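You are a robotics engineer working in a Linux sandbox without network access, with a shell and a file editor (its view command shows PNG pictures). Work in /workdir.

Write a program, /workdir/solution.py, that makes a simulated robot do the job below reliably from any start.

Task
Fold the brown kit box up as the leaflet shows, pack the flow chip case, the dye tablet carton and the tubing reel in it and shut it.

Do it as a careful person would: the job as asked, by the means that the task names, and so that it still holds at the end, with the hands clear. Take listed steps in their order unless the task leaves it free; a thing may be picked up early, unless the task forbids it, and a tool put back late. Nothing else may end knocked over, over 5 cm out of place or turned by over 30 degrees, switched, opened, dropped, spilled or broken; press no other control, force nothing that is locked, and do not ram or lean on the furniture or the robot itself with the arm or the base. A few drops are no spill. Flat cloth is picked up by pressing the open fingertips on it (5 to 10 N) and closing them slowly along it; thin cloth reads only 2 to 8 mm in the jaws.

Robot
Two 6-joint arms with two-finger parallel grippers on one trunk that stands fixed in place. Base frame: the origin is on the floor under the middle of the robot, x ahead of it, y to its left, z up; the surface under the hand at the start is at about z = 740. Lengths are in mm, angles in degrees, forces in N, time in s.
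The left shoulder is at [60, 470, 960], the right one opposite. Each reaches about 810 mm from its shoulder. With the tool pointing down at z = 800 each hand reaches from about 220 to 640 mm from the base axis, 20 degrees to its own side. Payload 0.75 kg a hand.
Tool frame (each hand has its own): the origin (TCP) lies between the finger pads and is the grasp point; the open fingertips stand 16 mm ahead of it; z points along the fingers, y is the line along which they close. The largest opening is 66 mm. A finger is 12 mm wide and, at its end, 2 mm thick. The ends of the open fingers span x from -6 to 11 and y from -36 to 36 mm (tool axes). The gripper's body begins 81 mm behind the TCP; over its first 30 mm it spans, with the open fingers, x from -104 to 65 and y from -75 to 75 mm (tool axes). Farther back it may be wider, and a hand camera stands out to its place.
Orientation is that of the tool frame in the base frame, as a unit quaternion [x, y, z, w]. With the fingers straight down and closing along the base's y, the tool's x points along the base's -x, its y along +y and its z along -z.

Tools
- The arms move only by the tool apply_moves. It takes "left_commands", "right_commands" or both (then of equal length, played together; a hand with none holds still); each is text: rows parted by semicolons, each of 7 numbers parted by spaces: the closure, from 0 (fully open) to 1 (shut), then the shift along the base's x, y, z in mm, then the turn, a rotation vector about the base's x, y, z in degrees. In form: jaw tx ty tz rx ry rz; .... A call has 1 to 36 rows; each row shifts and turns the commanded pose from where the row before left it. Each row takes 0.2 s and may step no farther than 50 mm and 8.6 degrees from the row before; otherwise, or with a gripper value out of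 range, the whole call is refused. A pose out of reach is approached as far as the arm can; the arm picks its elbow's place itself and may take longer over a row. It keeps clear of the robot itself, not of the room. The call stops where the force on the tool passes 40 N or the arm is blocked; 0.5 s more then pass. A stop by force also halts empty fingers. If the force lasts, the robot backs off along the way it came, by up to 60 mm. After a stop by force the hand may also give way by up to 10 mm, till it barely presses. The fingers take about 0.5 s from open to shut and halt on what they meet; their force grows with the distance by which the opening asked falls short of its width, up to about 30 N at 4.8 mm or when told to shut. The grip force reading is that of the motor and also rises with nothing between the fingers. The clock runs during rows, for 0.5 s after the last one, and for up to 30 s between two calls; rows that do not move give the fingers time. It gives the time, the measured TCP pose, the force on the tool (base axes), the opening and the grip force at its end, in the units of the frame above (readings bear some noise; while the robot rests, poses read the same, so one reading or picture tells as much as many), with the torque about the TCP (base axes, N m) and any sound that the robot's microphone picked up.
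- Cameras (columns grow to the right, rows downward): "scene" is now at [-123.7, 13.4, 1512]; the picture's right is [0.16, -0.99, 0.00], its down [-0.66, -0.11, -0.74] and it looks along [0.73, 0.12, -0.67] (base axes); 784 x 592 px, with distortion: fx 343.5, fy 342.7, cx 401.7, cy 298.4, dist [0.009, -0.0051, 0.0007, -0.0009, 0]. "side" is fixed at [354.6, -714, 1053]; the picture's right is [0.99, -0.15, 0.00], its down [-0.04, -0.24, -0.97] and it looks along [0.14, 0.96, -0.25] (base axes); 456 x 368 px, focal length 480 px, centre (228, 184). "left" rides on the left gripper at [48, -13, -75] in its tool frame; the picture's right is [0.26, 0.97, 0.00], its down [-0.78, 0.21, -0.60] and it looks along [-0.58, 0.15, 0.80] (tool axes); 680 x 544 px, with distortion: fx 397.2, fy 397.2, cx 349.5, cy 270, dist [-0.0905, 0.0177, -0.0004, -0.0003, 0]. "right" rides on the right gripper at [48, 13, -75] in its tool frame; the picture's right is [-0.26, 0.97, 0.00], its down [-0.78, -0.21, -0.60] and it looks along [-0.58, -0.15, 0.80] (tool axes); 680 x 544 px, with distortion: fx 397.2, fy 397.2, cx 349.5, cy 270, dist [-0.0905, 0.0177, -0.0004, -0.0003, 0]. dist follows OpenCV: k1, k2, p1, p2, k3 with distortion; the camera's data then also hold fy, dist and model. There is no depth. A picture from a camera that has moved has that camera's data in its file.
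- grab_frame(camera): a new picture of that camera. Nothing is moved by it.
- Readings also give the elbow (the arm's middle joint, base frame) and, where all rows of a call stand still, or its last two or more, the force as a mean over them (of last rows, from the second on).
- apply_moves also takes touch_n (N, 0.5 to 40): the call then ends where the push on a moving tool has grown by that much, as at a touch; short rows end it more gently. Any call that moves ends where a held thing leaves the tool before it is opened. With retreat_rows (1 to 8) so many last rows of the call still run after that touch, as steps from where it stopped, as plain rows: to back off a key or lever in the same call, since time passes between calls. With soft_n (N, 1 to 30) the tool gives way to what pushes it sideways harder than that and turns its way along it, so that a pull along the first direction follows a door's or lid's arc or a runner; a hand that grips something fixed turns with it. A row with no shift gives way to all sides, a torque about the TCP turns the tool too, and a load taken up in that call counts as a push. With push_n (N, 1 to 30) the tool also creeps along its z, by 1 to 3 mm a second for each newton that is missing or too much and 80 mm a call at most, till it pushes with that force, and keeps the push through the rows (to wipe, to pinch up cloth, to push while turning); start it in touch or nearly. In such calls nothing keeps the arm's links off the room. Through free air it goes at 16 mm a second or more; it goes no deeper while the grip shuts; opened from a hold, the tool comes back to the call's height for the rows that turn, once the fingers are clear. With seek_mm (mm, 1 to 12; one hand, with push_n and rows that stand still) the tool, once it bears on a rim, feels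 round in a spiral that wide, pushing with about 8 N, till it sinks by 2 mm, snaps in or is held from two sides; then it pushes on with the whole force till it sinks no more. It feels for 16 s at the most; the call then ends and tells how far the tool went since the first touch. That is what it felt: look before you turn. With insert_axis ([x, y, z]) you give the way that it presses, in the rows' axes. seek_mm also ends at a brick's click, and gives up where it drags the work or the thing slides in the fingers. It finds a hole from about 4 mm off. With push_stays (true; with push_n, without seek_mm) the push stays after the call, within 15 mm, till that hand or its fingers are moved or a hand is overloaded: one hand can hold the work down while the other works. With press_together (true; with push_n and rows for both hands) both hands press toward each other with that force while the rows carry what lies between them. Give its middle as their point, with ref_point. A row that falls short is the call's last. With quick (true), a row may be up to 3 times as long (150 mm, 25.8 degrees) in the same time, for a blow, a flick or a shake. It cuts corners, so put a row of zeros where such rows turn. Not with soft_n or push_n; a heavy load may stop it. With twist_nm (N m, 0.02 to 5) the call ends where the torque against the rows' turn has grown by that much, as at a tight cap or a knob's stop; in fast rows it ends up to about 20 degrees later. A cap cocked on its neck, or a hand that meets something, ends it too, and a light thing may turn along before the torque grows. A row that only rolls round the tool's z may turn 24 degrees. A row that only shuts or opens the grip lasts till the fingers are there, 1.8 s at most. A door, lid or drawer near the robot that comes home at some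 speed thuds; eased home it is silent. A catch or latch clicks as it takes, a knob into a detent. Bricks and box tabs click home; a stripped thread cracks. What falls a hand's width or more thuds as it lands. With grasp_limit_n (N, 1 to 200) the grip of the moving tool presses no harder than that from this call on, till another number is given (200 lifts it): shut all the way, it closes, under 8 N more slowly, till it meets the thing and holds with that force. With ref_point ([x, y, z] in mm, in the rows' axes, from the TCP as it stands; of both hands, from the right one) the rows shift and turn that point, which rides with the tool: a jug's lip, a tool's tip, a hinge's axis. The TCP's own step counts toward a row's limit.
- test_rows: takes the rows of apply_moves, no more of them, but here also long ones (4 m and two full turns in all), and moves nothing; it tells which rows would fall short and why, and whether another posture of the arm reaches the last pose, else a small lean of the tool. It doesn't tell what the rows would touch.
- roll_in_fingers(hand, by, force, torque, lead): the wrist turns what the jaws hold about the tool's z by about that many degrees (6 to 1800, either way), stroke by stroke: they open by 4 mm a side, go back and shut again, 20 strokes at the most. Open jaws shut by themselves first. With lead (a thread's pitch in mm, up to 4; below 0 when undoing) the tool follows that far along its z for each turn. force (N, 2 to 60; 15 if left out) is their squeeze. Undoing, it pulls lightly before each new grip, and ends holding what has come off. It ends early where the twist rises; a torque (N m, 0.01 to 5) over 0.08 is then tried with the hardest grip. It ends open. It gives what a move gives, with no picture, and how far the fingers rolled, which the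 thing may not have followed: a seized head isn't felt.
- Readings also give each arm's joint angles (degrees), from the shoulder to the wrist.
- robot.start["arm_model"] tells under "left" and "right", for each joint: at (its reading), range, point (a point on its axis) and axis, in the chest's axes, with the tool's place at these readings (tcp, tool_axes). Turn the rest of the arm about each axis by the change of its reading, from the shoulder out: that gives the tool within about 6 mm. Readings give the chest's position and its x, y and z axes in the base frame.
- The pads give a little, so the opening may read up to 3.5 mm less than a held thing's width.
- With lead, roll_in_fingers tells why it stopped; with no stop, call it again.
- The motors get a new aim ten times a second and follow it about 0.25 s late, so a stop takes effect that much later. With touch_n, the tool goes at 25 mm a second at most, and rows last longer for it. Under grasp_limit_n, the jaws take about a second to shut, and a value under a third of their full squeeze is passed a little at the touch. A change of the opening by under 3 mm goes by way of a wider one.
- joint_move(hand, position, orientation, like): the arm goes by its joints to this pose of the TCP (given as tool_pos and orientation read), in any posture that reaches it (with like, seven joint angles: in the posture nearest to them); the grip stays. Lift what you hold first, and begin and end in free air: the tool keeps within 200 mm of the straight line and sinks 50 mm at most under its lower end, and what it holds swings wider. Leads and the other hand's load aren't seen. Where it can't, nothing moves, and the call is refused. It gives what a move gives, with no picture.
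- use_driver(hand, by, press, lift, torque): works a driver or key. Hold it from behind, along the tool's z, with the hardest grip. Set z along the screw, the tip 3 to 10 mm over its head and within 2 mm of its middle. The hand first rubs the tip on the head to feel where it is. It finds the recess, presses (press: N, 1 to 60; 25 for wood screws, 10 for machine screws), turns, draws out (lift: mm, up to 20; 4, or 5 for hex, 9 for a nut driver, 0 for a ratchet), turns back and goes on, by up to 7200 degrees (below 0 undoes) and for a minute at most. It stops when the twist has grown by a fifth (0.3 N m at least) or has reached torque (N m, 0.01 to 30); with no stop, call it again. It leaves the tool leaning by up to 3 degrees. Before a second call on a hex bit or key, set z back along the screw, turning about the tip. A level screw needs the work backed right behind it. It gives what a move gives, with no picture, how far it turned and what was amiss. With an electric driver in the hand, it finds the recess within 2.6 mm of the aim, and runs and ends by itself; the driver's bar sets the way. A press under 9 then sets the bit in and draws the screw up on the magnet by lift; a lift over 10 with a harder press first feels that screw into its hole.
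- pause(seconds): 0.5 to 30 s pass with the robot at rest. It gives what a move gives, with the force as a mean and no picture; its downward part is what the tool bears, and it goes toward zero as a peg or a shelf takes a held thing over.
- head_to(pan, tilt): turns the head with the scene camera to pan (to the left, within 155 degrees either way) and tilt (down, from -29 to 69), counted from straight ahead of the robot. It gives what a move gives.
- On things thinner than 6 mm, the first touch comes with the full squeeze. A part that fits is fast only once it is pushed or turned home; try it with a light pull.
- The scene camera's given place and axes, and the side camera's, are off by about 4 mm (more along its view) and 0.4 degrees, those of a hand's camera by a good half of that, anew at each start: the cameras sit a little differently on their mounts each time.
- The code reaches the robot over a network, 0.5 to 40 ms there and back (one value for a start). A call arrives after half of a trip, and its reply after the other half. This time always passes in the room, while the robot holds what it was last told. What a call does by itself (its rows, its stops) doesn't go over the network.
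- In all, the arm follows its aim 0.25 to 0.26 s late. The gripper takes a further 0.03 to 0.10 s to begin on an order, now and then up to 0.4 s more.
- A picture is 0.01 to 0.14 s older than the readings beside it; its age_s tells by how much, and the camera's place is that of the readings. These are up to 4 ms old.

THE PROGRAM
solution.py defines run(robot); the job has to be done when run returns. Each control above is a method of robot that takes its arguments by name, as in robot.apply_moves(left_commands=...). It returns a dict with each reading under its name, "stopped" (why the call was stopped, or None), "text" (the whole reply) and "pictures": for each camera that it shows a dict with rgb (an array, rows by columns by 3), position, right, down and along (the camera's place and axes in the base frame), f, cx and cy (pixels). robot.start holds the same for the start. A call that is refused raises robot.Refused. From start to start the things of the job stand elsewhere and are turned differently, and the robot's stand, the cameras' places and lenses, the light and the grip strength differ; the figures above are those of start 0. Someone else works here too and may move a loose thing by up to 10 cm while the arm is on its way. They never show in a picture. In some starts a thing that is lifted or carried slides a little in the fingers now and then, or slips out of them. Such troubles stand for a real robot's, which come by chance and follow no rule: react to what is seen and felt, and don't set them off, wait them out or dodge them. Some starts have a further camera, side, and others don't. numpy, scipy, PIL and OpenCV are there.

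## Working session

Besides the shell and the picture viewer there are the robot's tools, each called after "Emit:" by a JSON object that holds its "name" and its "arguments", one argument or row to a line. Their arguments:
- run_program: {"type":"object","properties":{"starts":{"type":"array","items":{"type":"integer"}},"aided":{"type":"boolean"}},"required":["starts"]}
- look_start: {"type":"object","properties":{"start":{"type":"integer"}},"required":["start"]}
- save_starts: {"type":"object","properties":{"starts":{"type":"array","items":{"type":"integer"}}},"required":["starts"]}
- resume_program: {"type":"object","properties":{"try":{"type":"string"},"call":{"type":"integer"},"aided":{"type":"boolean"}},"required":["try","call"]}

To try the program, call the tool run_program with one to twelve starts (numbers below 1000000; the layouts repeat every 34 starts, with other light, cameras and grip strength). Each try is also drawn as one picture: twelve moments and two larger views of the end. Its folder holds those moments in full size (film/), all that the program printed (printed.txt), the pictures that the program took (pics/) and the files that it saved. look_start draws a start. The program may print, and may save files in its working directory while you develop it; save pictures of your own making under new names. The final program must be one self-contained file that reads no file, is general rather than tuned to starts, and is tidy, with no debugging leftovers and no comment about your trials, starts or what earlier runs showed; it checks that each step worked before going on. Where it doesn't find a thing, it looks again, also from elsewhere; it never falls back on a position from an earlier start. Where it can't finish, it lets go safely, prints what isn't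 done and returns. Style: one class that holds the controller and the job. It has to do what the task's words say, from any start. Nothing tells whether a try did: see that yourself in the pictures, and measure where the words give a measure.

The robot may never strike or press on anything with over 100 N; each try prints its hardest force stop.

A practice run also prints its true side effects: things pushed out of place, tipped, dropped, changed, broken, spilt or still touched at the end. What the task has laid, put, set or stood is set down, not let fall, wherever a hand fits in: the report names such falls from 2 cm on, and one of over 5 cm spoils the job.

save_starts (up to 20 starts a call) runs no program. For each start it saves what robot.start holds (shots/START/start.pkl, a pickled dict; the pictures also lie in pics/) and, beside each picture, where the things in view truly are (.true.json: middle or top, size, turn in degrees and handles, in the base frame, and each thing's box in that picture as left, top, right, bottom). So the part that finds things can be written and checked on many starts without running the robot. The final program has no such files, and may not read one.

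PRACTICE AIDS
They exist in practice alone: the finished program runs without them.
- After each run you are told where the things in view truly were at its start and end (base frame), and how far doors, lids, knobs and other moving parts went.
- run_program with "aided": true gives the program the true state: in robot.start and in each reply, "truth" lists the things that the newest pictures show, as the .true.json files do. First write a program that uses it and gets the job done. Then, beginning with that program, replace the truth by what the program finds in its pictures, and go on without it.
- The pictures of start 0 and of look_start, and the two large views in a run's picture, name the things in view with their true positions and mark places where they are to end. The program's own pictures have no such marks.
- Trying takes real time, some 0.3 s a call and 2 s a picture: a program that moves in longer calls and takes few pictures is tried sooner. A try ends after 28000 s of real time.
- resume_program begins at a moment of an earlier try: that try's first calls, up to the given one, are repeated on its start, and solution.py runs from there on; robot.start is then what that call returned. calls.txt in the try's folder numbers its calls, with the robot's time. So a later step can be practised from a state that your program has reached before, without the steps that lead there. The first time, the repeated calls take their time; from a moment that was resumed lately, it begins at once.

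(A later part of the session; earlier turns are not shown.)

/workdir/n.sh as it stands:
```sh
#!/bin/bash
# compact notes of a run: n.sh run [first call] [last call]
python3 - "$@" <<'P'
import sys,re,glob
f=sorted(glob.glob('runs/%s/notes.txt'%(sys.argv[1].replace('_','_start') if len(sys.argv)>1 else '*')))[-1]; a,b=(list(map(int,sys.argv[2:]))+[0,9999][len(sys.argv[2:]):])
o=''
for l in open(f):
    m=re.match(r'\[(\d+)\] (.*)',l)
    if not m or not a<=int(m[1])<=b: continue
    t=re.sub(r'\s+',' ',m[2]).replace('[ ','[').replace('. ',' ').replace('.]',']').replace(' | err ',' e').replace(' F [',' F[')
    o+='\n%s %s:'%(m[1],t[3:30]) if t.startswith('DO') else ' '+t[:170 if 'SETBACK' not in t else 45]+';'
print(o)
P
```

```bash
cd /workdir && cat dev/plan.py; cat dev/dbg.py; cat e23.py e27.py
```

```text
    # ------------------------------------------------------------------ choosing poses

    def card_points(self, folds):
        """Points, in the box's axes, on the edges of the panels that have these new angles, and on those of all others."""
        if folds is None:
            return NOWHERE, NOWHERE
        return folded_rims(tuple(self.angles.items()), tuple((name, round(a)) for name, a in folds.items()))

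    def room_points(self, but=()):
        return np.vstack([PLATE, self.leaflet] + [carry(T, shell(-SIZES[name] / 2, SIZES[name] / 2, 12))
                                                  for name, T in self.things.items() if name not in (*self.packed, *but)])

    def cost(self, hand, path, room, other, limit=np.inf):
        """How near a path comes to the arm's limits, the room, the card and the other hand: 0 is easy, 1 is barely to be done."""
        worst, q = 0.0, None
        for local in path[::-1] if len(path) < 5 else path[::-2] + path[:1]:
            way, = placed(self.box, [local])
            q, after = self.solve(hand, way), q
            if q is None or q[4] < 0 or after is not None and len(path) > 4 and np.abs(q - after).max() > 90:
                return HOPELESS + np.linalg.norm(way.p - WRIST_TO_TCP * way.R[:, 2] - SHOULDER[hand]) / 30
            touched, others = self.card_points(way.folds)
            worst = max(worst, short([*(JOINT_RANGE[1] - q), *(q - JOINT_RANGE[0]), q[4] - 12], 18)
                        + short((HAND_SHELL @ way.R[2]).min() + way.p[2] - TABLE_Z - 5, 25)
                        + short(lowest(local) + 6, 5)
                        + short(clearance(way, room), (12, 30)) + short(np.subtract(clearance(way, other), 12), 35)
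                        + short(np.add(clearance(local, others), (2, 0)), (6, 20))
                        + short(np.add(clearance(local, touched), (7, 0)), (5, 15)))
            if worst > limit:
                break
        return worst

    def choose(self, hands, make, ranges, other=NOWHERE, tries=160, avoid=NOWHERE, but=()):
        """The best plan that make gives for values in these ranges (low, liked, high)."""
        low, liked, high = np.array(ranges, float).T
        room, best = np.vstack([self.room_points(but), avoid]), Plan(np.inf)
        for k in range(tries):
            hand, flip = hands[k // 2 % len(hands)], (-1) ** k
            x = liked if k < 2 * len(hands) else self.rng.uniform(low, high)
            if k > tries / 2 and best.cost < HOPELESS:
                hand, (flip, *x) = best.hand, best.values
                x = np.clip(self.rng.normal(x, (high - low) * (1.1 - k / tries) / 3), low, high)
            path = make(flip, *x)
            cost = 0.2 * np.sum(((x - liked) / (high - low)) ** 2)
            cost += self.cost(hand, path, room, other, best.cost - cost)
            if cost < best.cost:
                best = Plan(cost, hand, path, (flip, *x))
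            if best.cost < 0.03 + 0.15 * k / tries:
                break
        return best

    def pressing(self, panel, us, vs, force, against=np.zeros(3), opening=0.0):
        """A task: press the fingertips on a panel, within these ranges on the blank, till it lies on the table."""
        lifted = [self.angles["back"], self.angles["lid"] + 6] if panel == "lid" else [0, 0]
        stages = [{"tipped": 0, "back": a, "lid": b} for a, b in steps(lifted, [0, 0], 12) if b > 8]

        def make(flip, u, v, lean_x, lean_y=0, twist=0):
            way = Way(np.array([u, v, CARD]), leaning(flip, lean_x, lean_y, twist), opening)
            way = raised(way, CARD - lowest(way))
            down = [way._replace(p=carry(panel_frame(panel, folds), way.p), folds=folds) for folds in stages]
            return [raised((down + [way])[0], 8), *down, way, way._replace(force=-force * EZ),
                    way._replace(force=against - force * EZ)]
        return make, [us, vs, *LEANS[:1 if opening else 3]]

    def pinching(self, name, radius, angle, along, aside=0.0):
        """A task: take a wall between the fingers, down to this distance from its crease."""
        H = self.hinge(name)

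        def make(flip, place, lean):
            way = jaws(H, radius * spoke(angle) + place * EY + aside * spoke(angle + 90), angle, lean, flip, 0.0,
                       folds=FRONT_DONE if name == "front" else {name: angle})
            return [drawn(way, (66 - radius) / spoke(lean)[0], 34), drawn(way, 0, 34), way, way]
        return make, [along, (-48, 0, 48)]

    def front_grip(self):
        return self.pinching("front", 12, 90, (-40, 0, 40), 3.4)

    def front_press(self):
        """A task: press both fingertips on top of the front wall, from the front, where the lid does not come."""
        H = self.hinge("top", {"front": 90})

        def make(flip, along, tilt):
            R = facing(-spoke(-tilt), flip * EY)
            point = [CARD / 2, along, 2.5] + TIP_WIDTH / 2 * spoke(90 - tilt)
            way = Way(carry(H, point), H[:3, :3] @ R, 50.0, folds=FRONT_DONE)
            return [raised(drawn(way, 22, 50), 3), raised(way, 3), way, way._replace(force=-14 * EZ), way._replace(force=2 * EY - 14 * EZ)]
        return make, [(-20, 0, 20), (30, 45, 55)]

    @staticmethod
    def tab_press():
        """A task: lay the ends of the shut fingers across the inner wall's crease and press it down."""
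        def make(flip, along, lean_x, lean_y):
            way = Way(np.array([along, -69.5, 57.0]), leaning(flip, lean_x, lean_y, 0), 0.0, folds=FRONT_DONE)
            return [raised(way, 8), way, way._replace(force=-24 * EZ)]
        return make, [(-55, 0, 55), (-20, 0, 20), (-48, 0, 48)]

    def team(self, hands, work, hold):
        """The best plan for one of these hands to do the first task while the other hand does the second."""
        best, apart = Plan(np.inf), {}
        middle = carry(self.box, hold[0](1, *np.array(hold[1])[:, 1])[-1].p)
        for attempt, hand in itertools.product(range(4), hands):
            if best.cost < 0.15 * attempt:
                break
            if attempt % 2 == 0:
                apart[hand] = shell(*middle + np.outer([-1, 1], [60, 20, 60]) + [0, -SIDE[hand] * (130 - 25 * attempt), 120], 30)
            first = self.choose([hand], *work, apart[hand])
            path, alone = first.path, self.cost(hand, first.path, self.room_points(), NOWHERE)
            if alone > min(best.cost, HARDEST):
                best = min(best, first._replace(cost=alone + HARDEST), key=lambda plan: plan.cost)
                continue
            moved = np.vstack([self.card_points(way.folds)[0] for way in path[::-2]])
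            swept = np.vstack([hand_points(way) for way in path[::-2] + [raised(path[0], 40)]])
            second = self.choose([OTHER[hand]], *hold, carry(self.box, swept), 60 * len(hold[1]), carry(self.box, moved[moved[:, 2] > 10]))
            apart[hand] = carry(self.box, hand_points(second.path[-1]))
            best = min(best, first._replace(cost=alone + second.cost, hold=second.path), key=lambda plan: plan.cost)
        return best

    def glide(self, hand, a, b):
        """Waypoints from a to b with all joints turning evenly."""
        ends = [self.solve(hand, way) for way in (a, b)]
        if ends[0] is None or ends[1] is None:
            return None
        count = max(np.abs(ends[1] - ends[0]) @ [1, 1, 1, 0.7, 0.7, 0.7] / 9, 1)
        frames = [(t, self.tip(hand, ends[0] + t * (ends[1] - ends[0]))) for t in steps(0, 1, 1 / count)[1:]]
        return [Way(T[:3, 3], T[:3, :3], a.opening + t * (b.opening - a.opening)) for t, T in frames]

    def backed(self, hand, way, up, back):
        """The waypoint raised and drawn back along the fingers, or less of it if the arm does not reach that."""
        toward = unit((SHOULDER[hand] - way.p) * [1, 1, 0])
        for share, inward in itertools.product((1, 0.6), (0, 0.2, 0.5, 1)):
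            moved = Way(way.p + up * (EZ + inward * toward) - share * back * way.R[:, 2], way.R, way.opening)
            if self.solve(hand, moved) is not None:
                return moved
        return Way(*way[:3])

    def travel(self, hand, goal, near=1.0, load=0.0):
        """Go through free air to a waypoint, over whatever is in the way. A load in the fingers is this long."""
        goal, start = Way(*goal[:3]), Way(*self.aim[hand][:3])
        other, best, self.trim[hand] = hand_points(self.aim[OTHER[hand]]), (np.inf, None), np.zeros(6)
        around = np.vstack([self.room_points(), carry(self.box, self.card_points({})[1])])
        for height, back, aside in itertools.product((0, 45, 90, 140, 220, 290), (0, 50), (False, True)):
            stops = [self.backed(hand, w, max(TABLE_Z + height - w.p[2] + back * w.R[2, 2], 0), back) for w in (start, goal)]
            stops[1:1] = [self.park_pose(hand)._replace(opening=goal.opening)] * aside
            legs = [self.glide(hand, a, b) for a, b in zip(stops, stops[1:])]
            if None in legs or best[0] < height / 3000 + aside / 5:
                continue
            out, home = (self.backed(hand, w, 0, back) for w in (start, goal))
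            path = [out, stops[0], *sum(legs, []), home, goal]
            path = [a for a, b in zip(path, path[1:]) if np.abs(a.p - b.p).max() + 50 * np.abs(a.R - b.R).max() > 1] + [goal]
            cost = 0.0
            for way in self.rows({hand: path}, 25)[hand]:
                free = np.clip(min(np.linalg.norm(way.p - w.p) for w in (start, goal)) / 80, 0.05, 1)
                under = around[np.linalg.norm((around - way.p)[:, :2], axis=1) < 0.6 * load, 2]
                cost = max(cost, short(np.add(clearance(way, around), 25 * (1 - free)), 25)
                           + short(np.subtract(clearance(way, other), 10), 25)
                           + short(hand_points(way)[:, 2].min() - TABLE_Z + 20 * (1 - free), 20)
                           + short(way.p[2] - under.max(initial=0) - 4, 12))
            cost += height / 3000 + back / 2000 + aside / 5
            if cost < best[0] and self.plan({hand: path}, 40):
                best = cost, path
        if best[0] > 2.5:
            raise RuntimeError(f"no free way for the {hand} hand")
        self.note("travel", hand, best[0]) if best[0] > .6 else 0
        self.reach(hand, best[1], near)

    def park(self, *hands):
        """Take these hands out of the way; one that finds no way goes after the other."""
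        for k, hand in enumerate(hands * 2):
            with contextlib.suppress(*[RuntimeError] * (k < len(hands))):
                if np.linalg.norm(self.aim[hand].p - self.park_pose(hand).p) > 5:
                    self.travel(hand, self.park_pose(hand), 50)
                    self.anchor(hand)

    @contextlib.contextmanager
    def holding(self, hands, work, hold, tipped=False):
        """Take hold of the box and keep it while one of these hands works; gives that hand, its path and its values."""
        held = {"tipped": 1, "back": -2.0, "lid": (self.angles["lid"] + self.angles["back"]) / 2} if tipped else {}
        plan = self.arrange(lambda: self.team(hands, work, hold), held)
        holder = OTHER[plan.hand]
        self.travel(holder, placed(self.box, plan.hold)[0], 4)
        self.confirm_box(plan.hand)
        hold = placed(self.box, plan.hold)
        self.move({holder: hold[1:]}, 6)
        self.angles.update(held)
        self.track([self.look("scene"), self.look(plan.hand)], *["lid"] * tipped)
        yield plan.hand, placed(self.box, plan.path), plan.values
        self.move({holder: [way for way in hold[::-1] if not way.force.any()]}, 6)

    def confirm_box(self, *hands):
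        """Make sure, just before touching it, that the box is still where it was."""
        before = self.box
        if not self.track([self.look(camera) for camera in ("scene", *hands)]) or np.abs(difference(before, self.box)).max() > 7:
            self.box = before
            raise RuntimeError("the box has been moved")

    def swept(self, goal):
        """The part of the table that the box passes over on its way to the goal."""
        points = np.vstack([carry(place, self.card_points({})[1]) for place in (self.box, goal)])
        return cv2.convexHull(np.float32(points[:, :2]))[:, 0]

    def things_near(self, zone, margin):
        return [name for name, T in self.things.items() if name not in self.packed and within(zone, [T[:3, 3]])[0] > -margin]

    def other_places(self, folds):
        """Where the box can be slid to, on the table and clear of the robot and the leaflet, and what that costs; cheapest first."""
        leaflet, card, places = KDTree(self.leaflet), np.vstack([*self.card_points({}), *self.card_points(folds)]), []

        def gap(place):
            points = carry(place, card)
            to_plate = points[points[:, 2] > PLATE[:, 2].min(), 0].min(initial=999) - PLATE[:, 0].max()
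            return min(leaflet.query(points, distance_upper_bound=20)[0].min(), to_plate + 18)

        for index in itertools.product(*[range(1 - len(sizes), len(sizes)) for sizes in SHIFTS]):
            x, y, yaw = (np.sign(i) * sizes[abs(i)] for i, sizes in zip(index, SHIFTS))
            *_, place = way = [flat(*self.box[:3, 3] + (t * x, t * y, 0), heading(self.box) + t * yaw) for t in steps(0, 1, 1 / 6)]
            if (any(index) and within(self.table, carry(place, [(0, -76, 0), (0, 200, 0)])).min() > 60
                    and min(map(gap, way)) > min(gap(way[0]) - 1, 15)):
                places.append((0.3 * np.linalg.norm(index) + 0.5 * len(self.things_near(self.swept(place), 55)), place))
        return sorted(places, key=lambda option: option[0])[:200]

    def arrange(self, planner, folds=(), slide=True):
        """What the planner gives for the box with these angles. If it lacks room, the box is first slid to where there is."""
        def planned(place):
            kept = self.box, self.angles, self.things
            gone = self.things_near(self.swept(place), 55) if place is not self.box else ()
            self.things = {name: T for name, T in self.things.items() if name not in gone}
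            self.box, self.angles = place, {**self.angles, **dict(folds)}
            plan = planner()
            self.box, self.angles, self.things = kept
            return plan

        plan, goal = planned(self.box), None
        least = plan.cost
        for effort, place in self.other_places(dict(folds)) if slide and least > EASY else ():
            if effort + 0.4 < least and (cost := effort + max(planned(place).cost, 0.4)) < least:
                cost += max(self.shifting(place).cost - EASY, 0)
                least, goal = (cost, place) if cost < least else (least, goal)
        if goal is not None:
            self.note('shift', plan.cost, np.round([*goal[:2, 3], heading(goal) % 360]), least)
            (self.make_room if self.things_near(self.swept(goal), 55) else self.slide_box)(goal)
            plan = planned(self.box)
        self.note('plan', plan.hand, plan.cost, np.round(plan.values) if plan.hand else '')
        if plan.cost > HARDEST:
            raise RuntimeError("the hands have no room")
        return plan


np.set_printoptions(precision=2, suppress=True, linewidth=200)
SHORT = {'right side':'side+','left side':'side-','right front ear':'fear+','left front ear':'fear-','right back ear':'bear+','left back ear':'bear-','front wall':'front','wall top':'top','inner wall':'inner','back wall':'back','lid':'lid','lid flap':'flap','right lid wing':'wing+','left lid wing':'wing-'}
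def truth_angles(T):
    A = {SHORT[k[14:]]: t['now'] for k, t in T.items() if k[14:] in SHORT}
    for k, t in T.items():
        n = SHORT.get(k[14:], '')
        if 'ear' in n and 'side' + n[-1] not in A and 'brown kit box' in T:
            a = np.array(t['axis']) @ turn(EZ, T['brown kit box']['yaw']); s = 1 if n[-1] == '+' else -1
            a = a * s * (1 if n[0] == 'b' else -1); A['side' + n[-1]] = math.degrees(math.atan2(math.hypot(a[1], a[2]), s * a[0]))
    if 'back' not in A and 'brown kit box lid' in T and T['brown kit box']['tilt'] < 2: A['back'] = math.degrees(math.asin(min(1, (T['brown kit box lid']['pivot'][2] - 741.5) / 51.1)))
    return A
class Spy:
    def __init__(self, robot):
        self.r = robot; self.start = robot.start; self.n = 0; self.log = []; self.truth = {}; self.npic = 0
        self.eat(robot.start)
    def eat(self, r):
        self.fresh = [t['name'] for t in r.get('truth', [])]
        for t in r.get('truth', []): self.truth[t['name']] = t
    def __getattr__(self, k):
        def f(**kw):
            self.n += 1
            r = getattr(self.r, k)(**kw); self.eat(r)
            self.log.append((k, kw, {a: b for a, b in r.items() if a != 'pictures'}))
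            for l in r['text'].splitlines():
                if 'sound' in l or 'heard' in l or 'microphone' in l: OUT.write('[%d] %s\n' % (self.n, l))
            return r
        return f
OUT = open('notes.txt', 'w')
class Dev(KitPacker):
    def __init__(self, robot):
        super().__init__(Spy(robot)); self.robot.Refused = robot.Refused; self.shots = []
    def note(self, *a):
        OUT.write('[%d] ' % self.robot.n + ' '.join('%.2f' % x if isinstance(x, float) else str(x) for x in a) + '\n'); OUT.flush()
    def true_box(self):
        b = self.robot.truth['brown kit box']; return pose(turn(EZ, b['yaw']), [*b['centre'][:2], TABLE_Z])
    def true_angles(self):
        return truth_angles({k: self.robot.truth[k] for k in self.robot.fresh})
    def tell(self, tag, hand=None):
        s = ''
        if 'brown kit box' in self.robot.truth:
            b = self.robot.truth['brown kit box']
            s = 'box %d %d %d y%d t%d ' % (*b['centre'], b['yaw'], b['tilt']) + ' '.join('%s=%.1f' % kv for kv in sorted(self.true_angles().items()) if abs(kv[1]) > .25)
        if hand:
            s += ' | tip %s err %s F %s' % (carry(inverse(self.box), self.tip(hand)[:3, 3]).round(1), ((self.tip(hand)[:3, 3] - self.aim[hand][0]) @ self.box[:3, :3]).round(1), (np.array(self.reply[hand + '_force']) @ self.box[:3, :3]).round(1))
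        self.note(tag, s)
    def say(self, tag, hand=None, cam='scene'):
        if self.robot.truth: self.look(cam); self.report(tag, hand, self.true_angles())
    def report(self, tag, hand, now):
        last = self.__dict__.setdefault('said', {})
        b = self.robot.truth['brown kit box']; now['box'] = np.array([*b['centre'], b['yaw'], b['tilt']])
        now.update({k[:3]: np.array([*t['centre'], t['yaw'], t['tilt']]) for k, t in self.robot.truth.items() if k in SIZES})
        s = ' '.join('%s=%s' % (k, np.round(v).astype(int)) for k, v in sorted(now.items()) if np.abs(wrap(v - last.get(k, 0))).max() > 2.4)
        last.update({k: v for k, v in now.items() if np.abs(wrap(v - last.get(k, 0))).max() > 2.4})
        if hand: s += ' | err %s F %s o %.0f' % (((self.tip(hand)[:3, 3] - self.aim[hand][0]) @ self.box[:3, :3]).round().astype(int), (np.array(self.reply[hand + '_force']) @ self.box[:3, :3]).round().astype(int), self.reply[hand + '_opening'])
        self.note(tag, s)
    def cheat(self, seen):
        got = truth_angles(seen); self.angles.update(got)
        A, B = [], []
        for k, t in seen.items():
            if k[14:] in SHORT and 'wing' not in k:
                A.append(hinge_frame(SHORT[k[14:]], self.angles)[:3, 3]); B.append(t['pivot'])
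        T = self.true_box()
        x = least_squares(lambda x: (carry(nudged(T, [x[0], x[1], 0, 0, 0, x[2]]), A) - B)[:, :2].ravel(), np.zeros(3)).x
        T = nudged(T, [x[0], x[1], 0, 0, 0, x[2]])
        if 'bias' not in self.__dict__: self.bias = self.box @ inverse(T)
        self.box = self.bias @ T
    def track(self, pictures, *names):
        seen = {}
        for s in self.shots[-len(pictures):]: seen.update(s['truth']); s['track'] = (tuple(c['name'] for c in pictures), names)
        ok = super().track(pictures, *names)
        if not ok or self.score < .8: self.note('TRACK', ok, self.score)
        if 'brown kit box' in seen and self.things:
            box, angles = self.box, dict(self.angles); self.cheat(seen); e = difference(self.box, box)[[0, 1, 5]]; A = truth_angles(seen)
            bad = {k: round(angles[k] - v) for k, v in A.items() if abs(angles[k] - v) > (15 if k in ('top', 'inner') else 7)}
            if len(pictures) == 3: self.report('=>', None, A)
            if np.abs(e).max() > 3 or bad and len(pictures) == 3: self.note('ERR', e.round(), *['%s%+d' % kv for kv in bad.items()])
            self.box, self.angles = box, angles
        elif len(pictures) == 3:
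            last = self.__dict__.setdefault('said2', {}); now = dict(self.angles, box=np.array([*self.box[:2, 3], heading(self.box)]))
            new = {k: v for k, v in now.items() if np.abs(v - last.get(k, 0)).max() > 3.5}; last.update(new)
            self.note('~>', *['%s=%s' % (k, np.round(v).astype(int)) for k, v in new.items()])
        return ok
    def observe(self, *names):
        r = super().observe(*names); self.mark(str(self.robot.n)); r and self.note('MOVED'); len(self.things) < 3 and self.note('things', list(self.things)); return r
    def follow(self, hand, path, *a):
        if not 'inner' in (path[0].folds or {}): return super().follow(hand, path, *a)
        for k, way in enumerate(path):
            super().follow(hand, [way], *a)
            if len(path) - k in (20, 12, 8, 5, 3, 1): self.say('b%d' % (len(path) - k), hand, hand)
    def why(self, hand, path, other):
        out = {}
        for loc in path:
            way, = placed(self.box, [loc]); q = self.solve(hand, way); t, o = self.card_points(way.folds)
            if q is None: return 'no reach'
            for k, v in dict(q=short([*(JOINT_RANGE[1] - q), *(q - JOINT_RANGE[0]), q[4] - 12], 18), table=short((HAND_SHELL @ way.R[2]).min() + way.p[2] - TABLE_Z - 5, 25), room=short(clearance(way, self.room_points()), (12, 30)), hand=short(np.subtract(clearance(way, other), 12), 35), card=short(np.add(clearance(loc, o), (2, 0)), (6, 20)), own=short(np.add(clearance(loc, t), (7, 0)), (5, 15))).items(): out[k] = max(out.get(k, 0), v)
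        return ' '.join('%s %.1f' % kv for kv in out.items() if kv[1] > .15)
    def state(self):
        s = {k: v for k, v in self.__dict__.items() if k not in ('robot', 'shots', 'reply')}
        s['aim'] = {h: tuple(w) for h, w in self.aim.items()}
        return pickle.loads(pickle.dumps(s))
    def look(self, name):
        cam = super().look(name)
        self.shots.append(dict({k: v for k, v in cam.items() if not (isinstance(v, np.ndarray) and v.size > 100)}, n=self.robot.n, state=self.state(), reply={k: v for k, v in self.reply.items() if k != 'pictures'}, truth={k: self.robot.truth[k] for k in self.robot.fresh}))
        return cam
    def move(self, paths, *a, **k):
        super().move(paths, *a, **k)
        self.robot.log[-1][2]['ctl'] = {h: (self.command[h], self.way[h], self.posture[h] - self.trim[h], self.aim[h].force) for h in paths}
    def mark(self, tag):
        pickle.dump(self.state(), open('state_%s.pkl' % tag, 'wb')); tag.isdigit() or self.note('MARK ' + tag, 't', self.reply.get('time_s'))
    def restore(self, blob, n):
        self.__dict__.update(pickle.loads(blob)); self.robot.n = n; self.setbacks = 0
        self.aim = {h: Way(*w) for h, w in self.aim.items()}
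        if self.lead['left'].shape != LEAD.shape: self.lead = {h: LEAD.copy() for h in HANDS}; self.lags = {h: [] for h in HANDS}
    def finish(self):
        pickle.dump((self.shots, self.robot.log), open('log.pkl', 'wb'))
def run(robot):
    d = Dev(robot)
    try:
        if RESUME: d.restore(*RESUME)
        experiment(d)
    except Exception as e:
        import traceback; d.note('EXC', repr(e)[:150], [(f.name, f.lineno) for f in traceback.extract_tb(e.__traceback__)][:1:-1][:4]); print('EXCEPTION')
    d.finish()
tn=lambda a: math.tan(math.radians(a)); sn=lambda a: math.sin(math.radians(a)); cs=lambda a: math.cos(math.radians(a))
def experiment(d):
    if not RESUME:
        d.survey(); d.note('cal', d.residual); d.make_room()
    d.fold_tray(); d.fold_lid(); d.pack()
    d.fold('lid', 86, d.shut); d.note('END', d.reply.get('time_s'))
def experiment(d):
    d.attempt(d.roll_over); d.observe(*CHAINS['front'])
```

```bash
cd /workdir && cat dev/vis.py; cat final.py; cat t22.py
```

```text
    # ------------------------------------------------------------------ cameras

    def look(self, name):
        """A new picture, with its camera's calibrated pose as T."""
        cam = dict(self.call("grab_frame", camera=name)["pictures"][name], name=name)
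        U, _, V = np.linalg.svd(np.column_stack([cam["right"], cam["down"], cam["along"]]))
        cam["given"] = pose(U @ V, cam["position"])
        cam.setdefault("fy", cam["f"])
        cam["dist"] = np.asarray(cam.get("dist", np.zeros(5)), float)
        if name in HANDS:
            cam["angles"] = self.read_angles(name)
            cam["given"] = inverse(self.read_pose(name)) @ cam["given"]
        cam["T"] = self.camera_pose(cam, self.offset, self.stand, self.mount)
        return self.prepare(cam)

    def prepare(self, cam):
        """Add the mask of what is not the black robot, the colours with the table's as 1, and their warmth."""
        smooth = cv2.GaussianBlur(cam["rgb"].astype(np.float32), (0, 0), 0.8) + 1
        light = smooth.max(-1)
        if cam["name"] not in self.grey:
            seen = self.sample(smooth, project(cam, TOP_VIEW[40:140, 60:-60])).reshape(-1, 3)
            seen = seen[seen.max(1) > 0.6 * np.percentile(seen[seen.any(1)], 90)]
            seen = seen[np.argsort(seen[:, 0] / seen[:, 2])]
            self.grey[cam["name"]] = np.median(seen[:len(seen) // 3], 0)
        cam["colour"] = smooth / self.grey[cam["name"]]
        red, _, blue = cam["colour"].transpose(2, 0, 1)
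        cam["warmth"], cam["brown"] = red - blue, (red - blue) / (red + blue)
        bright = (light > 0.55 * self.grey[cam["name"]].max()).astype(np.uint8)
        bright = cv2.morphologyEx(bright, cv2.MORPH_CLOSE, np.ones((9, 9)))
        cam["free"] = cv2.erode(bright, np.ones((7, 7)), borderValue=0)
        return cam

    @staticmethod
    def camera_pose(cam, offset, stand, mount):
        name = cam["name"]
        carrier = stand[name] @ arm_frames(name, cam["angles"] + offset[name])[-1] if name in HANDS else np.eye(4)
        return nudged(carrier @ cam["given"], mount.get(name, np.zeros(6)))

    @staticmethod
    def sample(image, pixels):
        pixels = pixels.astype(np.float32)
        return cv2.remap(image, pixels[..., 0], pixels[..., 1], cv2.INTER_LINEAR, borderValue=0)

    def find_blank(self, cam):
        """Look for the flat blank all over the table."""
        pixels = project(cam, TOP_VIEW)
        likeness = np.where(self.sample(cam["brown"], pixels) > 0.17, 1, -1) * self.sample(cam["free"], pixels)
        self.box, cover = best_place(likeness, OUTLINE, range(0, 360, 2))
        return cover > 0.4

    def find_room(self, cam):
        """Find the table's outline and the leaflet that stands on it."""
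        pixels = project(cam, TOP_VIEW)
        brown, light, free = (self.sample(image, pixels) for image in (cam["brown"], cam["colour"][..., 1], cam["free"]))
        blank = within(footprint(self.box), TOP_VIEW.reshape(-1, 3)).reshape(brown.shape)
        bare = (np.abs(cv2.blur(brown, (3, 3))) < 0.025) & (np.abs(light - 1) < 0.25)
        parts = cv2.connectedComponents(cv2.morphologyEx(np.uint8(bare), cv2.MORPH_OPEN, np.ones((7, 7))))[1]
        top = np.isin(parts, parts[(blank > -60) & (parts > 0)])
        hull = cv2.convexHull(np.argwhere(top))[:, 0]
        self.table = TOP_VIEW[hull[:, 0], hull[:, 1]]
        paper = cv2.fillConvexPoly(np.zeros(top.shape), hull[:, ::-1], 1) * (brown > 0.03) * (blank < -10)
        foot = np.array([(0, -0.5), (0, 0.5), (8 * CELL, 0.5), (8 * CELL, -0.5)]) * [1, LEAFLET_WIDTH]
        T, cover = best_place(paper * np.roll(bare, 8, 0) - bare, foot, range(-50, 51, 2))
        board = shell((0, -LEAFLET_WIDTH / 2 - 15, 0), (1, LEAFLET_WIDTH / 2 + 15, LEAFLET_HEIGHT), 20)
        board = board[board[:, 0] == 0]
        self.leaflet = carry(T, board + LEAFLET_LEAN * board[:, 2:] * EX) if cover > 0.12 else NOWHERE
        return T, cover

    def find_thing(self, cam, name):
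        """How well a thing's colour and its white label fill its outline, and the frame of its middle, or None."""
        hue, saturation, value = cv2.split(cv2.cvtColor(cam["colour"], cv2.COLOR_RGB2HSV))
        size, corners = SIZES[name], corners_of(name)
        disc, z = size[0] == size[1], self.box[2, 3] + size[2] / 2
        coloured = (np.abs(wrap(hue - HUES[name])) < (8 if disc else 16)) & (saturation > (0.42 if disc else 0.25)) & (value * saturation > 0.08)
        lid = self.box @ panel_frame("lid", self.angles)
        if carry(inverse(lid), cam["T"][:3, 3])[2] < 0:  # the print on the lid's outside has the case's colours
            coloured &= cv2.fillPoly(np.ones(hue.shape), [np.int32(project(cam, carry(lid, RIMS["lid"])))], 0) > 0
        _, _, stats, middles = cv2.connectedComponentsWithStats(cv2.morphologyEx(np.uint8(coloured), cv2.MORPH_CLOSE, np.ones((3, 3))))
        best = (0.5, None)
        for k in np.argsort(-stats[1:, 4])[:4] + 1:
            x, y, _ = place = on_level(cam, middles[k], z + 5)[0]
            scale = cam["f"] / np.linalg.norm(place - cam["T"][:3, 3])
            if stats[k, 4] < 120 * scale ** 2 or within(self.table, [place])[0] < -120:
                continue
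            low = np.maximum(middles[k] - 90 * scale, 0).astype(int)
            crop = np.s_[low[1]:int(middles[k, 1] + 90 * scale), low[0]:int(middles[k, 0] + 90 * scale)]
            pale = cam["colour"][crop].min(-1)
            neutral = np.abs(cam["brown"][crop]) < 0.08
            table, label = np.percentile(np.append(pale[neutral & (pale > 0.6)], 1), (45, 98.5))
            white = neutral & (pale > max(1.07 * table, 0.55 * table + 0.45 * label))
            likeness = np.float32(coloured[crop] | white & (not disc))
            likeness = cv2.morphologyEx(likeness, cv2.MORPH_CLOSE, np.ones([2 * int(3 * scale) + 5] * 2))
            likeness *= coloured[crop] | (np.abs(cam["brown"][crop]) < 0.15) | disc
            likeness = (1.5 * likeness - 0.5 + coloured[crop]) * np.maximum(cam["free"][crop], likeness)

            def cover(at):
                pixels = project(cam, carry(flat(at[0], at[1], z, at[2]), corners[1::2] if disc else corners)) - low
                hull = cv2.convexHull(np.int32(16 * pixels))
                stencil = cv2.fillConvexPoly(np.zeros(likeness.shape, np.uint8), hull, 255, cv2.LINE_AA, 4)
                return (stencil * likeness).sum() / cv2.contourArea(hull)

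            starts = itertools.product(x + np.arange(-24, 25, 8), y + np.arange(-24, 25, 8), [0] if disc else range(0, 180, 15))
            (x, y, yaw), score = climb(cover, max(starts, key=cover), np.diag([4, 4, 8 * (not disc)]), 5)
            best = max(best, (score, flat(x, y, z, yaw)), key=lambda found: found[0])
        return best

    def outline_matches(self, cam, box, reach):
        """Points of the flat blank's outline, the card edges found near them and the normals, in pixels."""
        points, outward = [], []
        for a, b in zip(OUTLINE, np.roll(OUTLINE, -1, 0)):
            d = unit(b - a)
            for t in np.arange(3, np.linalg.norm(b - a) - 2.9, 4):
                points.append([*(a + d * t), CARD])
                outward.append([d[1], -d[0], 0])
        points, outward = np.array(points), np.array(outward)
        at = project(cam, carry(box, points))
        tangent = project(cam, carry(box, points + np.cross(EZ, outward))) - at
        normal = tangent[:, ::-1] * [-1, 1] / (np.linalg.norm(tangent, axis=1, keepdims=True) + 1e-9)
        shifts = np.arange(-reach - 2, reach + 2.01, 0.5)
        line = at[:, None] + shifts[:, None] * normal[:, None]
        warmth, free = self.sample(cam["warmth"], line), self.sample(cam["free"], line)
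        drop = (warmth[:, :-4] - warmth[:, 4:]) * free[:, 2:-2]
        k = drop[:, 1:-1].argmax(1) + 1
        a, b, c = (drop[np.arange(len(k)), k + i] for i in (-1, 0, 1))
        shift = shifts[k + 2] + 0.25 * (a - c) / np.minimum(a - 2 * b + c, -1e-6)
        good = (b > 0.075) & (a <= b) & (c <= b) & (a > 0) & (c > 0)
        return points[good], (at + shift[:, None] * normal)[good], normal[good]

    def fit_camera(self, cam, reaches):
        """Move the camera till the blank's outline fits; gives the matches that then agree."""
        for reach in reaches:
            points, found, normal = self.outline_matches(cam, self.box, reach)
            if len(points) < 40:
                return None

            def misses(x):
                return ((project({**cam, "T": nudged(cam["T"], x)}, carry(self.box, points)) - found) * normal).sum(1)

            x = least_squares(lambda x: np.append(misses(x), x * 0.15), np.zeros(6), loss="cauchy",
                              f_scale=reach / 6, max_nfev=20).x
            agree = np.abs(misses(x)) < 0.6
            cam = {**cam, "T": nudged(cam["T"], x)}
        return (points[agree], found[agree], normal[agree]) if agree.mean() > 0.75 and agree.sum() > 70 else None

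    def adjust(self, views, errors, box):
        """Fit the arms' and cameras' errors and the blank's place, counted from box, to the views of the blank."""

        def split(x):
            stand = {h: pose(from_rotvec([*e[3:], 0]), SHOULDER[h] + e[:3]) @ pose(p=-SHOULDER[h])
                     for h, e in zip(HANDS, x[12:22].reshape(2, 5))}
            return (dict(zip(HANDS, x[:12].reshape(2, 6))), stand,
                    dict(zip(HANDS + ("scene",), x[22:40].reshape(3, 6))), nudged(box, [*x[40:43], 0, 0, x[43]]))

        def misses(x):
            offset, stand, mount, blank = split(x)
            parts = [x / ERROR_SPREAD]
            for cam, (points, found, normal) in views:
                T = self.camera_pose(cam, offset, stand, mount)
                parts.append(((project({**cam, "T": T}, carry(blank, points)) - found) * normal).sum(1) / 1.5)
            return np.concatenate(parts)

        fit = least_squares(misses, errors, method="lm", max_nfev=6 * len(errors))
        self.offset, self.stand, self.mount, self.box = split(fit.x)
        for hand in HANDS:
            T = self.tip(hand, self.posture[hand] - self.trim[hand])
            self.aim[hand] = Way(T[:3, 3], T[:3, :3])
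        self.residual = 1.5 * np.sqrt(np.mean(fit.fun[len(errors):] ** 2))
        return fit.x

    def viewpoint(self, hand, target, R, distance):
        """The waypoint from which the hand's camera has the target just beyond the fingertips."""
        eye, gaze = R @ ([48, -13 * SIDE[hand], -75] - TIP), R @ unit([-0.42, 0.11 * SIDE[hand], 0.9])
        return Way(target - distance * gaze - eye, R)

    def next_viewpoint(self, hand, taken, rng):
        """A viewpoint over the blank, within easy reach, that is most unlike the postures taken."""
        best, score = self.aim[hand], -1
        for _ in range(120):
            R = from_rotvec([*rng.uniform(-32, 32, 2), 0]) @ turn(EZ, rng.uniform(-180, 180)) @ DOWN
            target = carry(self.box, [0, rng.uniform(-40, 130), 0])
            view = self.viewpoint(hand, target, R, rng.uniform(230, 320))
            p, q = view.p, self.solve(hand, view)
            body = p - 120 * R[:, 2]
            if (q is None or q[2] < 30 or q[4] < 25 or p[2] < TABLE_Z + 70 or unit(target - p)[2] > -0.72
                    or not 270 < body[0] < self.box[0, 3] + 70 or p[0] < 250 or SIDE[hand] * body[1] < -120
                    or min(clearance(view, self.leaflet)) < 40):
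                continue
            novelty = min([np.linalg.norm((q - t) * [1, 1.5, 1.5, 1, 1, 0.5]) for t in taken] + [-abs(q[5]) + 400])
            if novelty > score and self.plan({hand: [view]}, 45):
                best, score = view, novelty
        return best

    def calibrate(self, scene):
        """Look at the flat blank from several postures to learn where the fingers truly are.

        False if too little of it was seen, or if it has been moved meanwhile."""
        views = [(scene, self.fit_camera(scene, (8, 4, 2)))]
        if views[0][1] is None:
            return False
        rng, errors, box = np.random.default_rng(0), 0 * ERROR_SPREAD, self.box
        for hand in HANDS:
            taken = []
            while len(taken) < 12 and sum(cam["name"] == hand for cam, _ in views) < 7:
                self.reach(hand, [self.next_viewpoint(hand, taken, rng)], 50)
                taken.append(self.posture[hand])
                cam = self.look(hand)
                matches = self.fit_camera(cam, (45, 30, 15, 8, 4, 3))
                if matches:
                    views.append((cam, matches))
                    errors = self.adjust(views, errors, box)
            self.park(hand)
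            before = self.box
            seen = self.track([self.look("scene")]) and sum(cam["name"] == hand for cam, _ in views) > 3
            if not seen or np.abs(difference(before, self.box) * [1, 1, 0, 0, 0, 3]).max() > 3:
                return False
            self.box = before
        return True

    def card_view(self, cam, margin):
        """The part of a picture round the box, with maps of card (1) against table (-1) and of the edges on the card."""
        points = self.card_points({})[1][::4]
        pixels = project(cam, carry(self.box, np.vstack([points + margin * way for way in (EX, -EX, EY, -EY, EZ)])))
        low, high = np.clip([pixels.min(0), pixels.max(0)], [[0], [9]], [[500], [999]]).astype(int)
        crop = np.s_[low[1]:high[1], low[0]:high[0]]
        brown = cam["brown"][crop]
        near = cv2.dilate(np.uint8(brown > 0.15), np.ones((7, 7)))
        known = (cam["free"][crop] | near) & cv2.erode(np.uint8(brown > -0.12), np.ones((9, 9)))
        hidden = [self.leaflet] * (cam["name"] == "scene" and len(self.leaflet) > 0)
        for way in [self.aim[hand] for hand in HANDS if hand != cam["name"]]:
            hidden += [shell(*corners, 999) @ way.R.T + way.p for corners in HAND] + [finger_corners(way, (0, 60, FINGER))]
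        for part in hidden:
            cv2.fillConvexPoly(known, cv2.convexHull(np.int32(project(cam, part) - low)), 0)
        dy, dx = np.gradient(np.log(cam["colour"][crop][..., 2]))
        edges = cv2.GaussianBlur(np.dstack([dy * dy, -2 * dx * dy, dx * dx]) / (dx * dx + dy * dy + 0.0016)[..., None], (0, 0), 1)
        weight = np.float32(known) * (4 if cam["name"] == "scene" else 1)
        return dict(cam, cx=cam["cx"] - low[0], cy=cam["cy"] - low[1], weight=weight,
                    card=np.where(binary_fill_holes(brown > 0.19), 1, np.clip((brown - 0.11) / 0.08, -1, 1)) * weight,
                    edges=5 * (edges - np.float32([0.25, 0, 0.25])) * (near * weight)[..., None])

    def agreement(self, views, box, angles):
        """How much card the box covers in these views, how well its visible cut edges lie on edges, and its area."""
        frames = box @ np.array([panel_frame(name, angles) for name in PANELS])
        slabs = SLABS @ frames.transpose(0, 2, 1)
        ends = CUT_EDGES[:, 1:].reshape(-1, 2, 4) @ frames[CUT_EDGES[:, 0].astype(int)].transpose(0, 2, 1)
        unfolded = np.linalg.inv(frames)[:, :3] + np.outer([MAP_ORIGIN, MAP_ORIGIN, -CARD / 2], [0, 0, 0, 1])
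        middles, total = unfolded @ ends[:, 0].T, np.zeros(3)
        for cam in views:
            stencil = np.zeros(cam["card"].shape, np.uint8)
            for corners in np.int32(16 * project(cam, slabs[..., :3])):
                cv2.fillConvexPoly(stencil, cv2.convexHull(corners), 1, shift=4)
            eye = unfolded @ cam["T"][:, 3]
            share = eye[:, 2:] / (eye[:, 2:] - middles[:, 2] + 1e-9)
            panel, edge = np.nonzero((share > 0) & (share < 0.994))
            crossing = eye[panel] + share[panel, edge, None] * (middles[panel, :, edge] - eye[panel])
            u, v, _ = np.clip(crossing, 0, 511).astype(int).T
            pixels = project(cam, np.delete(ends, edge[PANEL_MAPS[panel, v, u] > 0], 0)[..., :3])
            x, y = (pixels[:, 1] - pixels[:, 0]).T
            along = np.column_stack([x * x, x * y, y * y]) / (np.hypot(x, y)[:, None] + 1e-9)
            card, area = (cv2.countNonZero(stencil) * cv2.mean(cam[layer], stencil)[0] for layer in ("card", "weight"))
            total += card, np.sum(along * self.sample(cam["edges"], pixels[None, :, 0])), area
        return total

    def track(self, pictures, *names):
        """Fit the box's place and the angles of its creases to pictures; the named creases may stand at any angle.

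        False if the box is not to be made out in them."""
        locked = FRONT_DONE if self.angles["front"] > 80 else ()
        bent = [name for name in PANELS if (self.angles[name] > 20 or name == "lid") and name not in (*names, *locked)]
        free = [*names] + bent * (len(pictures) == len(CAMERAS))
        expected = np.array([*self.box[:2, 3], heading(self.box)] + [self.angles[name] for name in free])
        moves = np.diag([4.0, 4.0, 2.0] + [6.0] * len(free))
        trades = [moves[k] * a - moves[k + 1] * b for k in range(3, 2 + len(names)) for a, b in ((1, 1.25), (0.5, 2))]

        def state(x):
            return flat(x[0], x[1], self.box[2, 3], x[2]), {**self.angles, **dict(zip(free, x[3:]))}

        def score(x):
            named, others = np.split(((x - expected)[3:] / 4) ** 2, [len(names)])
            doubt = 35 * np.log1p(named).sum() + 15 * others.sum() + 50 * np.sum((x[3:] - np.clip(x[3:], -2, 110)) ** 2)
            return self.agreement(views, *state(x))[:2].sum() - doubt

        views = wide = [self.card_view(pictures[0], 130)]
        x = climb(score, expected, 4 * moves[:3], 3)[0]
        places = [x] + [expected] * int(np.abs(x - expected).max() > 4)
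        views = [self.card_view(cam, 20 + 45 * bool(names) + np.abs(x - expected)[:3] @ [1, 1, 4]) for cam in pictures]
        scan = itertools.product(range(0, 111, 10 if names[1:] else 4), repeat=len(names[:2]))
        x = max(places + [np.r_[x[:3], angles, x[3 + len(angles):]] for angles in scan for x in places], key=score)
        if names[2:]:
            x = climb(score, x, np.vstack([moves[:5], trades[0]]), 3)[0]
            x = max([x] + [np.r_[x[:5], angle, x[6:]] for angle in range(0, 111, 10)], key=score)
        found = state(climb(score, x, np.vstack([moves, *trades]), 4)[0])
        card, _, area = self.agreement(views, *found)
        self.score = card / max(area, 1)
        self.share = self.agreement(wide, *found)[0] / max(wide[0]["card"].clip(0).sum(), 1)
        if card > 0.6 * area:
            self.box, self.angles = found
            self.angles.update(FRONT_DONE if self.angles["front"] > 80 else {})
        return card > 0.6 * area

    def find_box(self, pictures, names):
        """Track the box from where it was, or else with other creases free and from places round it."""
        before = self.box
        for u, v, free in itertools.product((0, -90, 90), (0, -90, 90), dict.fromkeys((names, CHAINS["back"], CHAINS["front"]))):
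            self.box = before @ flat(u, v, 0, 0)
            if self.track(pictures, *free):
                return True
        self.box = before
        return False

    def check_front(self, pictures):
        """Note it if these pictures show that the front wall has come open again."""
        if self.angles["front"] > 80:
            views = [self.card_view(cam, 65) for cam in pictures]
            self.angles = max(self.angles, {**self.angles, **FRONT_SPRUNG},
                              key=lambda angles: self.agreement(views, self.box, angles)[:2].sum())
# the finished file: the sources without the notes
import re,sys
src=''.join(open('dev/'+f+'.py').read() for f in ('kin','ctl','vis','plan','job','main'))
src=''.join(l for l in src.splitlines(True) if not re.match(r' *(self\.(note|say)\(|self\.(score|residual) =|return T, cover|import (pickle|time)\b)',l))
src=open('dev/head.py').read()+src.rstrip('\n')+'\n\n\ndef run(robot):\n    KitPacker(robot).do_job()\n'
assert not re.search(r'self\.(note|say|score|residual)|pickle|truth',src); compile(src,'s','exec')
open(sys.argv[1] if sys.argv[1:] else 'solution.py','w').write(src); print(len(src.splitlines()),'lines; longest',max(map(len,src.splitlines())))
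from t13 import *
import re
for run in sys.argv[1:]:
    run=run.replace('_','_start'); sh,log=pickle.load(open(f'runs/{run}/log.pkl','rb')); out=[]; A={}; 
    ns=list(map(int,re.findall(r'^\[(\d+)\] b\d',open(f'runs/{run}/notes.txt').read(),re.M)))[:int(os.environ.get('N',4))]
    for x in sh:
        if 'brown kit box' in x['truth']: A.update(truth_angles(x['truth']))
        if x['n'] in ns:
            d=D(x['state']); d.reply=x['reply']; b0=d.box; d.robot=type('R',(),{'truth':x['truth']}); d.cheat(x['truth']); h=x['name']
            T=d.tip(h); o=d.reply[h+'_opening']; P=inverse(d.box@panel_frame('inner',A))
            p=min((carry(P,T[:3,3]+s*T[:3,1]*o/2) for s in (1,-1)),key=lambda p:p[1])
            out.append('%d/%d/%d r%d n%+.0f dv%+.0f'%(A['front'],A['top'],A['inner'],-134.4-p[1],p[2],difference(b0,d.box)[1]))
    print(run[:3]+run[9:].rjust(3),' | '.join(out))
```

```bash
cd /workdir && export OMP_NUM_THREADS=1; N=6 python3 t22.py 062_42 061_42 061_22 061_30 061_35 061_36 061_37 061_40 061_44 061_27; ./n.sh 062_42; grep -n "ROLL\|stages\|keys" old/dev_1225/job.py | head; sed -n '/def roll_over/,/def raise_back/p' old/dev_1225/job.py | head -30
```

```text
062 42 91/61/12 r32 n+0 dv+1 | 51/29/1 r14 n-32 dv+1 | 89/34/1 r15 n-1 dv+1 | 91/57/15 r16 n+0 dv+1 | 91/50/48 r16 n+1 dv+1 | 88/69/85 r37 n-0 dv+1
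061 42 91/49/42 r32 n-0 dv+0 | 83/33/23 r31 n-1 dv+0 | 88/52/39 r33 n-0 dv+0 | 87/55/71 r35 n-1 dv+0 | 75/34/76 r47 n-0 dv-0 | 52/33/71 r63 n-8 dv-0
061 22 90/64/26 r33 n-1 dv+0 | 81/44/13 r32 n-1 dv+0 | 84/72/25 r34 n-1 dv+0 | 86/89/32 r33 n-1 dv-0
061 30 91/62/25 r34 n+0 dv+0 | 81/44/12 r32 n+1 dv+0 | 86/69/25 r33 n+0 dv+0 | 87/91/29 r32 n-1 dv+0
061 35 91/58/27 r34 n-1 dv-0 | 83/40/13 r31 n-1 dv-0 | 87/66/25 r32 n-1 dv-0 | 87/93/29 r30 n-1 dv-0
061 36 91/58/31 r34 n-1 dv+0 | 80/42/17 r34 n-2 dv+0 | 84/68/31 r33 n-1 dv+0 | 87/88/36 r31 n-1 dv+0
061 37 91/57/29 r33 n-0 dv+0 | 80/43/16 r32 n-1 dv+0 | 86/63/31 r33 n-0 dv+0 | 86/85/38 r32 n-1 dv+0
061 40 88/77/14 r35 n-1 dv+1 | 80/53/4 r33 n-1 dv+1 | 82/84/10 r35 n-0 dv+1 | 84/84/36 r34 n-1 dv+1
061 44 91/58/31 r34 n-0 dv+0 | 82/38/16 r33 n-1 dv+0 | 86/60/31 r33 n-0 dv-0 | 86/83/40 r32 n-1 dv+0
061 27 88/71/22 r35 n-0 dv-1 | 79/49/11 r36 n-1 dv-1 | 83/74/22 r37 n+0 dv-1 | 85/88/30 r35 n-0 dv-1 | 90/50/31 r41 n-7 dv-1 | 66/58/32 r43 n-0 dv-1

467 roll_over: plan left 0.95 [-1 34 20 0]; b20 fear+=103 fear-=103 front=92 inner=13 top=62 e[1 0 0] F[-1 0 5] o 51; b12 fear+=90 fear-=89 front=52 inner=2 top=30 e[0 -1 0] F[0 0 1] o 30; b8 fear-=92 front=89 top=35 e[0 -2 1] F[3 -3 1] o 30; b5 fear+=101 fear-=99 inner=15 top=58 e[0 0 5] F[3 -4 12] o 36; b3 inner=48 top=51 e[-1 0 10] F[12 -10 24] o 33; b1 fear+=89 fear-=89 inner=85 side+=88 side-=88 top=70 e[0 0 -4] F[2 -1 3] o 30; squeezed inner=106 e[0 3 1] F[1 -2 10] o 12; rocked inner=114 top=65 e[-1 8 4] F[2 -1 4] o 13; rocked inner=118 top=62 e[-1 8 4] F[3 -3 4] o 13; rocked e[-1 8 3] F[6 -3 6] o 14; press 0.62 [1 55 -20 48]; pressed box=[413 40 743 176 1] inner=115 e[0 5 -8] F[2 5 23] o 0; => box=[413 36 742 176 0] front=52 inner=71 side+=84 side-=82 top=38;
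177:        keys = [(front, rolled), (88, rolled), (88, 95), (81, 62), (85, 98), (88, 150)]
178:        stages = keys[:1] + [stage for a, b in zip(keys, keys[1:]) for stage in steps(a, b, 13)[1:]]
182:            for a, b in stages:
228:        H, back, lid, stages = self.hinge("back"), self.angles["back"], self.angles["lid"], []
234:            stages.append((point, face, force * spoke(along + 90), folds))
244:            path = [jaws(H, point + along * EY, face, lean, flip, 0.0, 1, force, folds) for point, face, force, folds in stages]
317:        keys = [[self.angles[n] for n in names]] + [[pose.get(n, self.angles[n]) for n in names] for pose in poses]
318:        legs = [[dict(zip(names, folds)) for folds in steps(a, b, 10)] for a, b in zip(keys, keys[1:])]
319:        stages = [(self.hinge(name, folds), folds) for leg in legs for folds in leg]
322:            path = [jaws(H, radius * spoke(folds[name]) + along * EY, folds[name], lean, flip, 0.0, folds=folds) for H, folds in stages]
    def roll_over(self):
        """Lead the inner wall over the ears, squeeze it shut and rock it till its tabs click home.

        Halfway the fingers ease off once, since the front wall tends to jam between the sides. If the tabs do not
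        click, the other hand presses on top while the fingers let them pass over their slots."""
        G, clicks = self.hinge("top", {"front": 90}), self.clicks
        front, rolled = self.angles["front"] - 12, min(self.angles["top"] + self.angles["inner"], 105)
        keys = [(front, rolled), (88, rolled), (88, 95), (81, 62), (85, 98), (88, 150)]
        stages = keys[:1] + [stage for a, b in zip(keys, keys[1:]) for stage in steps(a, b, 13)[1:]]

        def roll(flip, along, tilt, lean):
            path, along, lean = [], along * self.box[0, 0], lean * (self.box @ G)[0, 1]
            for a, b in stages:
                folds = {"fear+": 90, "fear-": 90, "front": a, "top": min(0.7 * b, 60), "inner": max(0.3 * b, b - 60)}
                T = inverse(G) @ panel_frame("inner", folds)
                crease, point, edge = carry(T, [(along, PANELS["inner"].crease[1] - r, 0) for r in (0, 36, 49)])
                point[2] = min(point[2], edge[2]) - TIP_THICKNESS if b < 80 else point[2]
                face = -tilt * min((150 - b) / 45, 1) - (88 - a) / 2 * (b > 80)
                opening = max((point[2] - crease[2] + 11) / spoke(face)[0], 30)
                path.append(jaws(G, point, face, lean, flip, opening, 1, T[:3, 2] * np.interp(b - rolled, (0, 90), (0, 4)) * (a > 83), folds))
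            return path + [jaws(G, [up - 5, point[1], 3.4] - 31 * spoke(face), face, lean, flip, 0.0, folds=FRONT_DONE)
                           for face, up in ((-13, 3), (16, -4), (0, 0))]

        free = (np.sort(-self.box[0, 0] * np.array([25, 35, 50])), (55, 58, 62)) if self.packed else ((-45, 0, 45), (10, 40, 62))
        work, hold = (roll, [(30, 38, 44), (14, 20, 30), (0, 15, 22)]), self.pressing("base", *free, 20)
        with self.holding(self.roles()[:1], work, hold) as (hand, (*path, outward, inward, upright), _):
            self.travel(hand, raised(path[0], 20), 3)
            self.follow(hand, path[:-10], 5, 1.0)
            self.say('b1', hand, hand)
            self.follow(hand, path[-10:-7], 4, 1.0)
```

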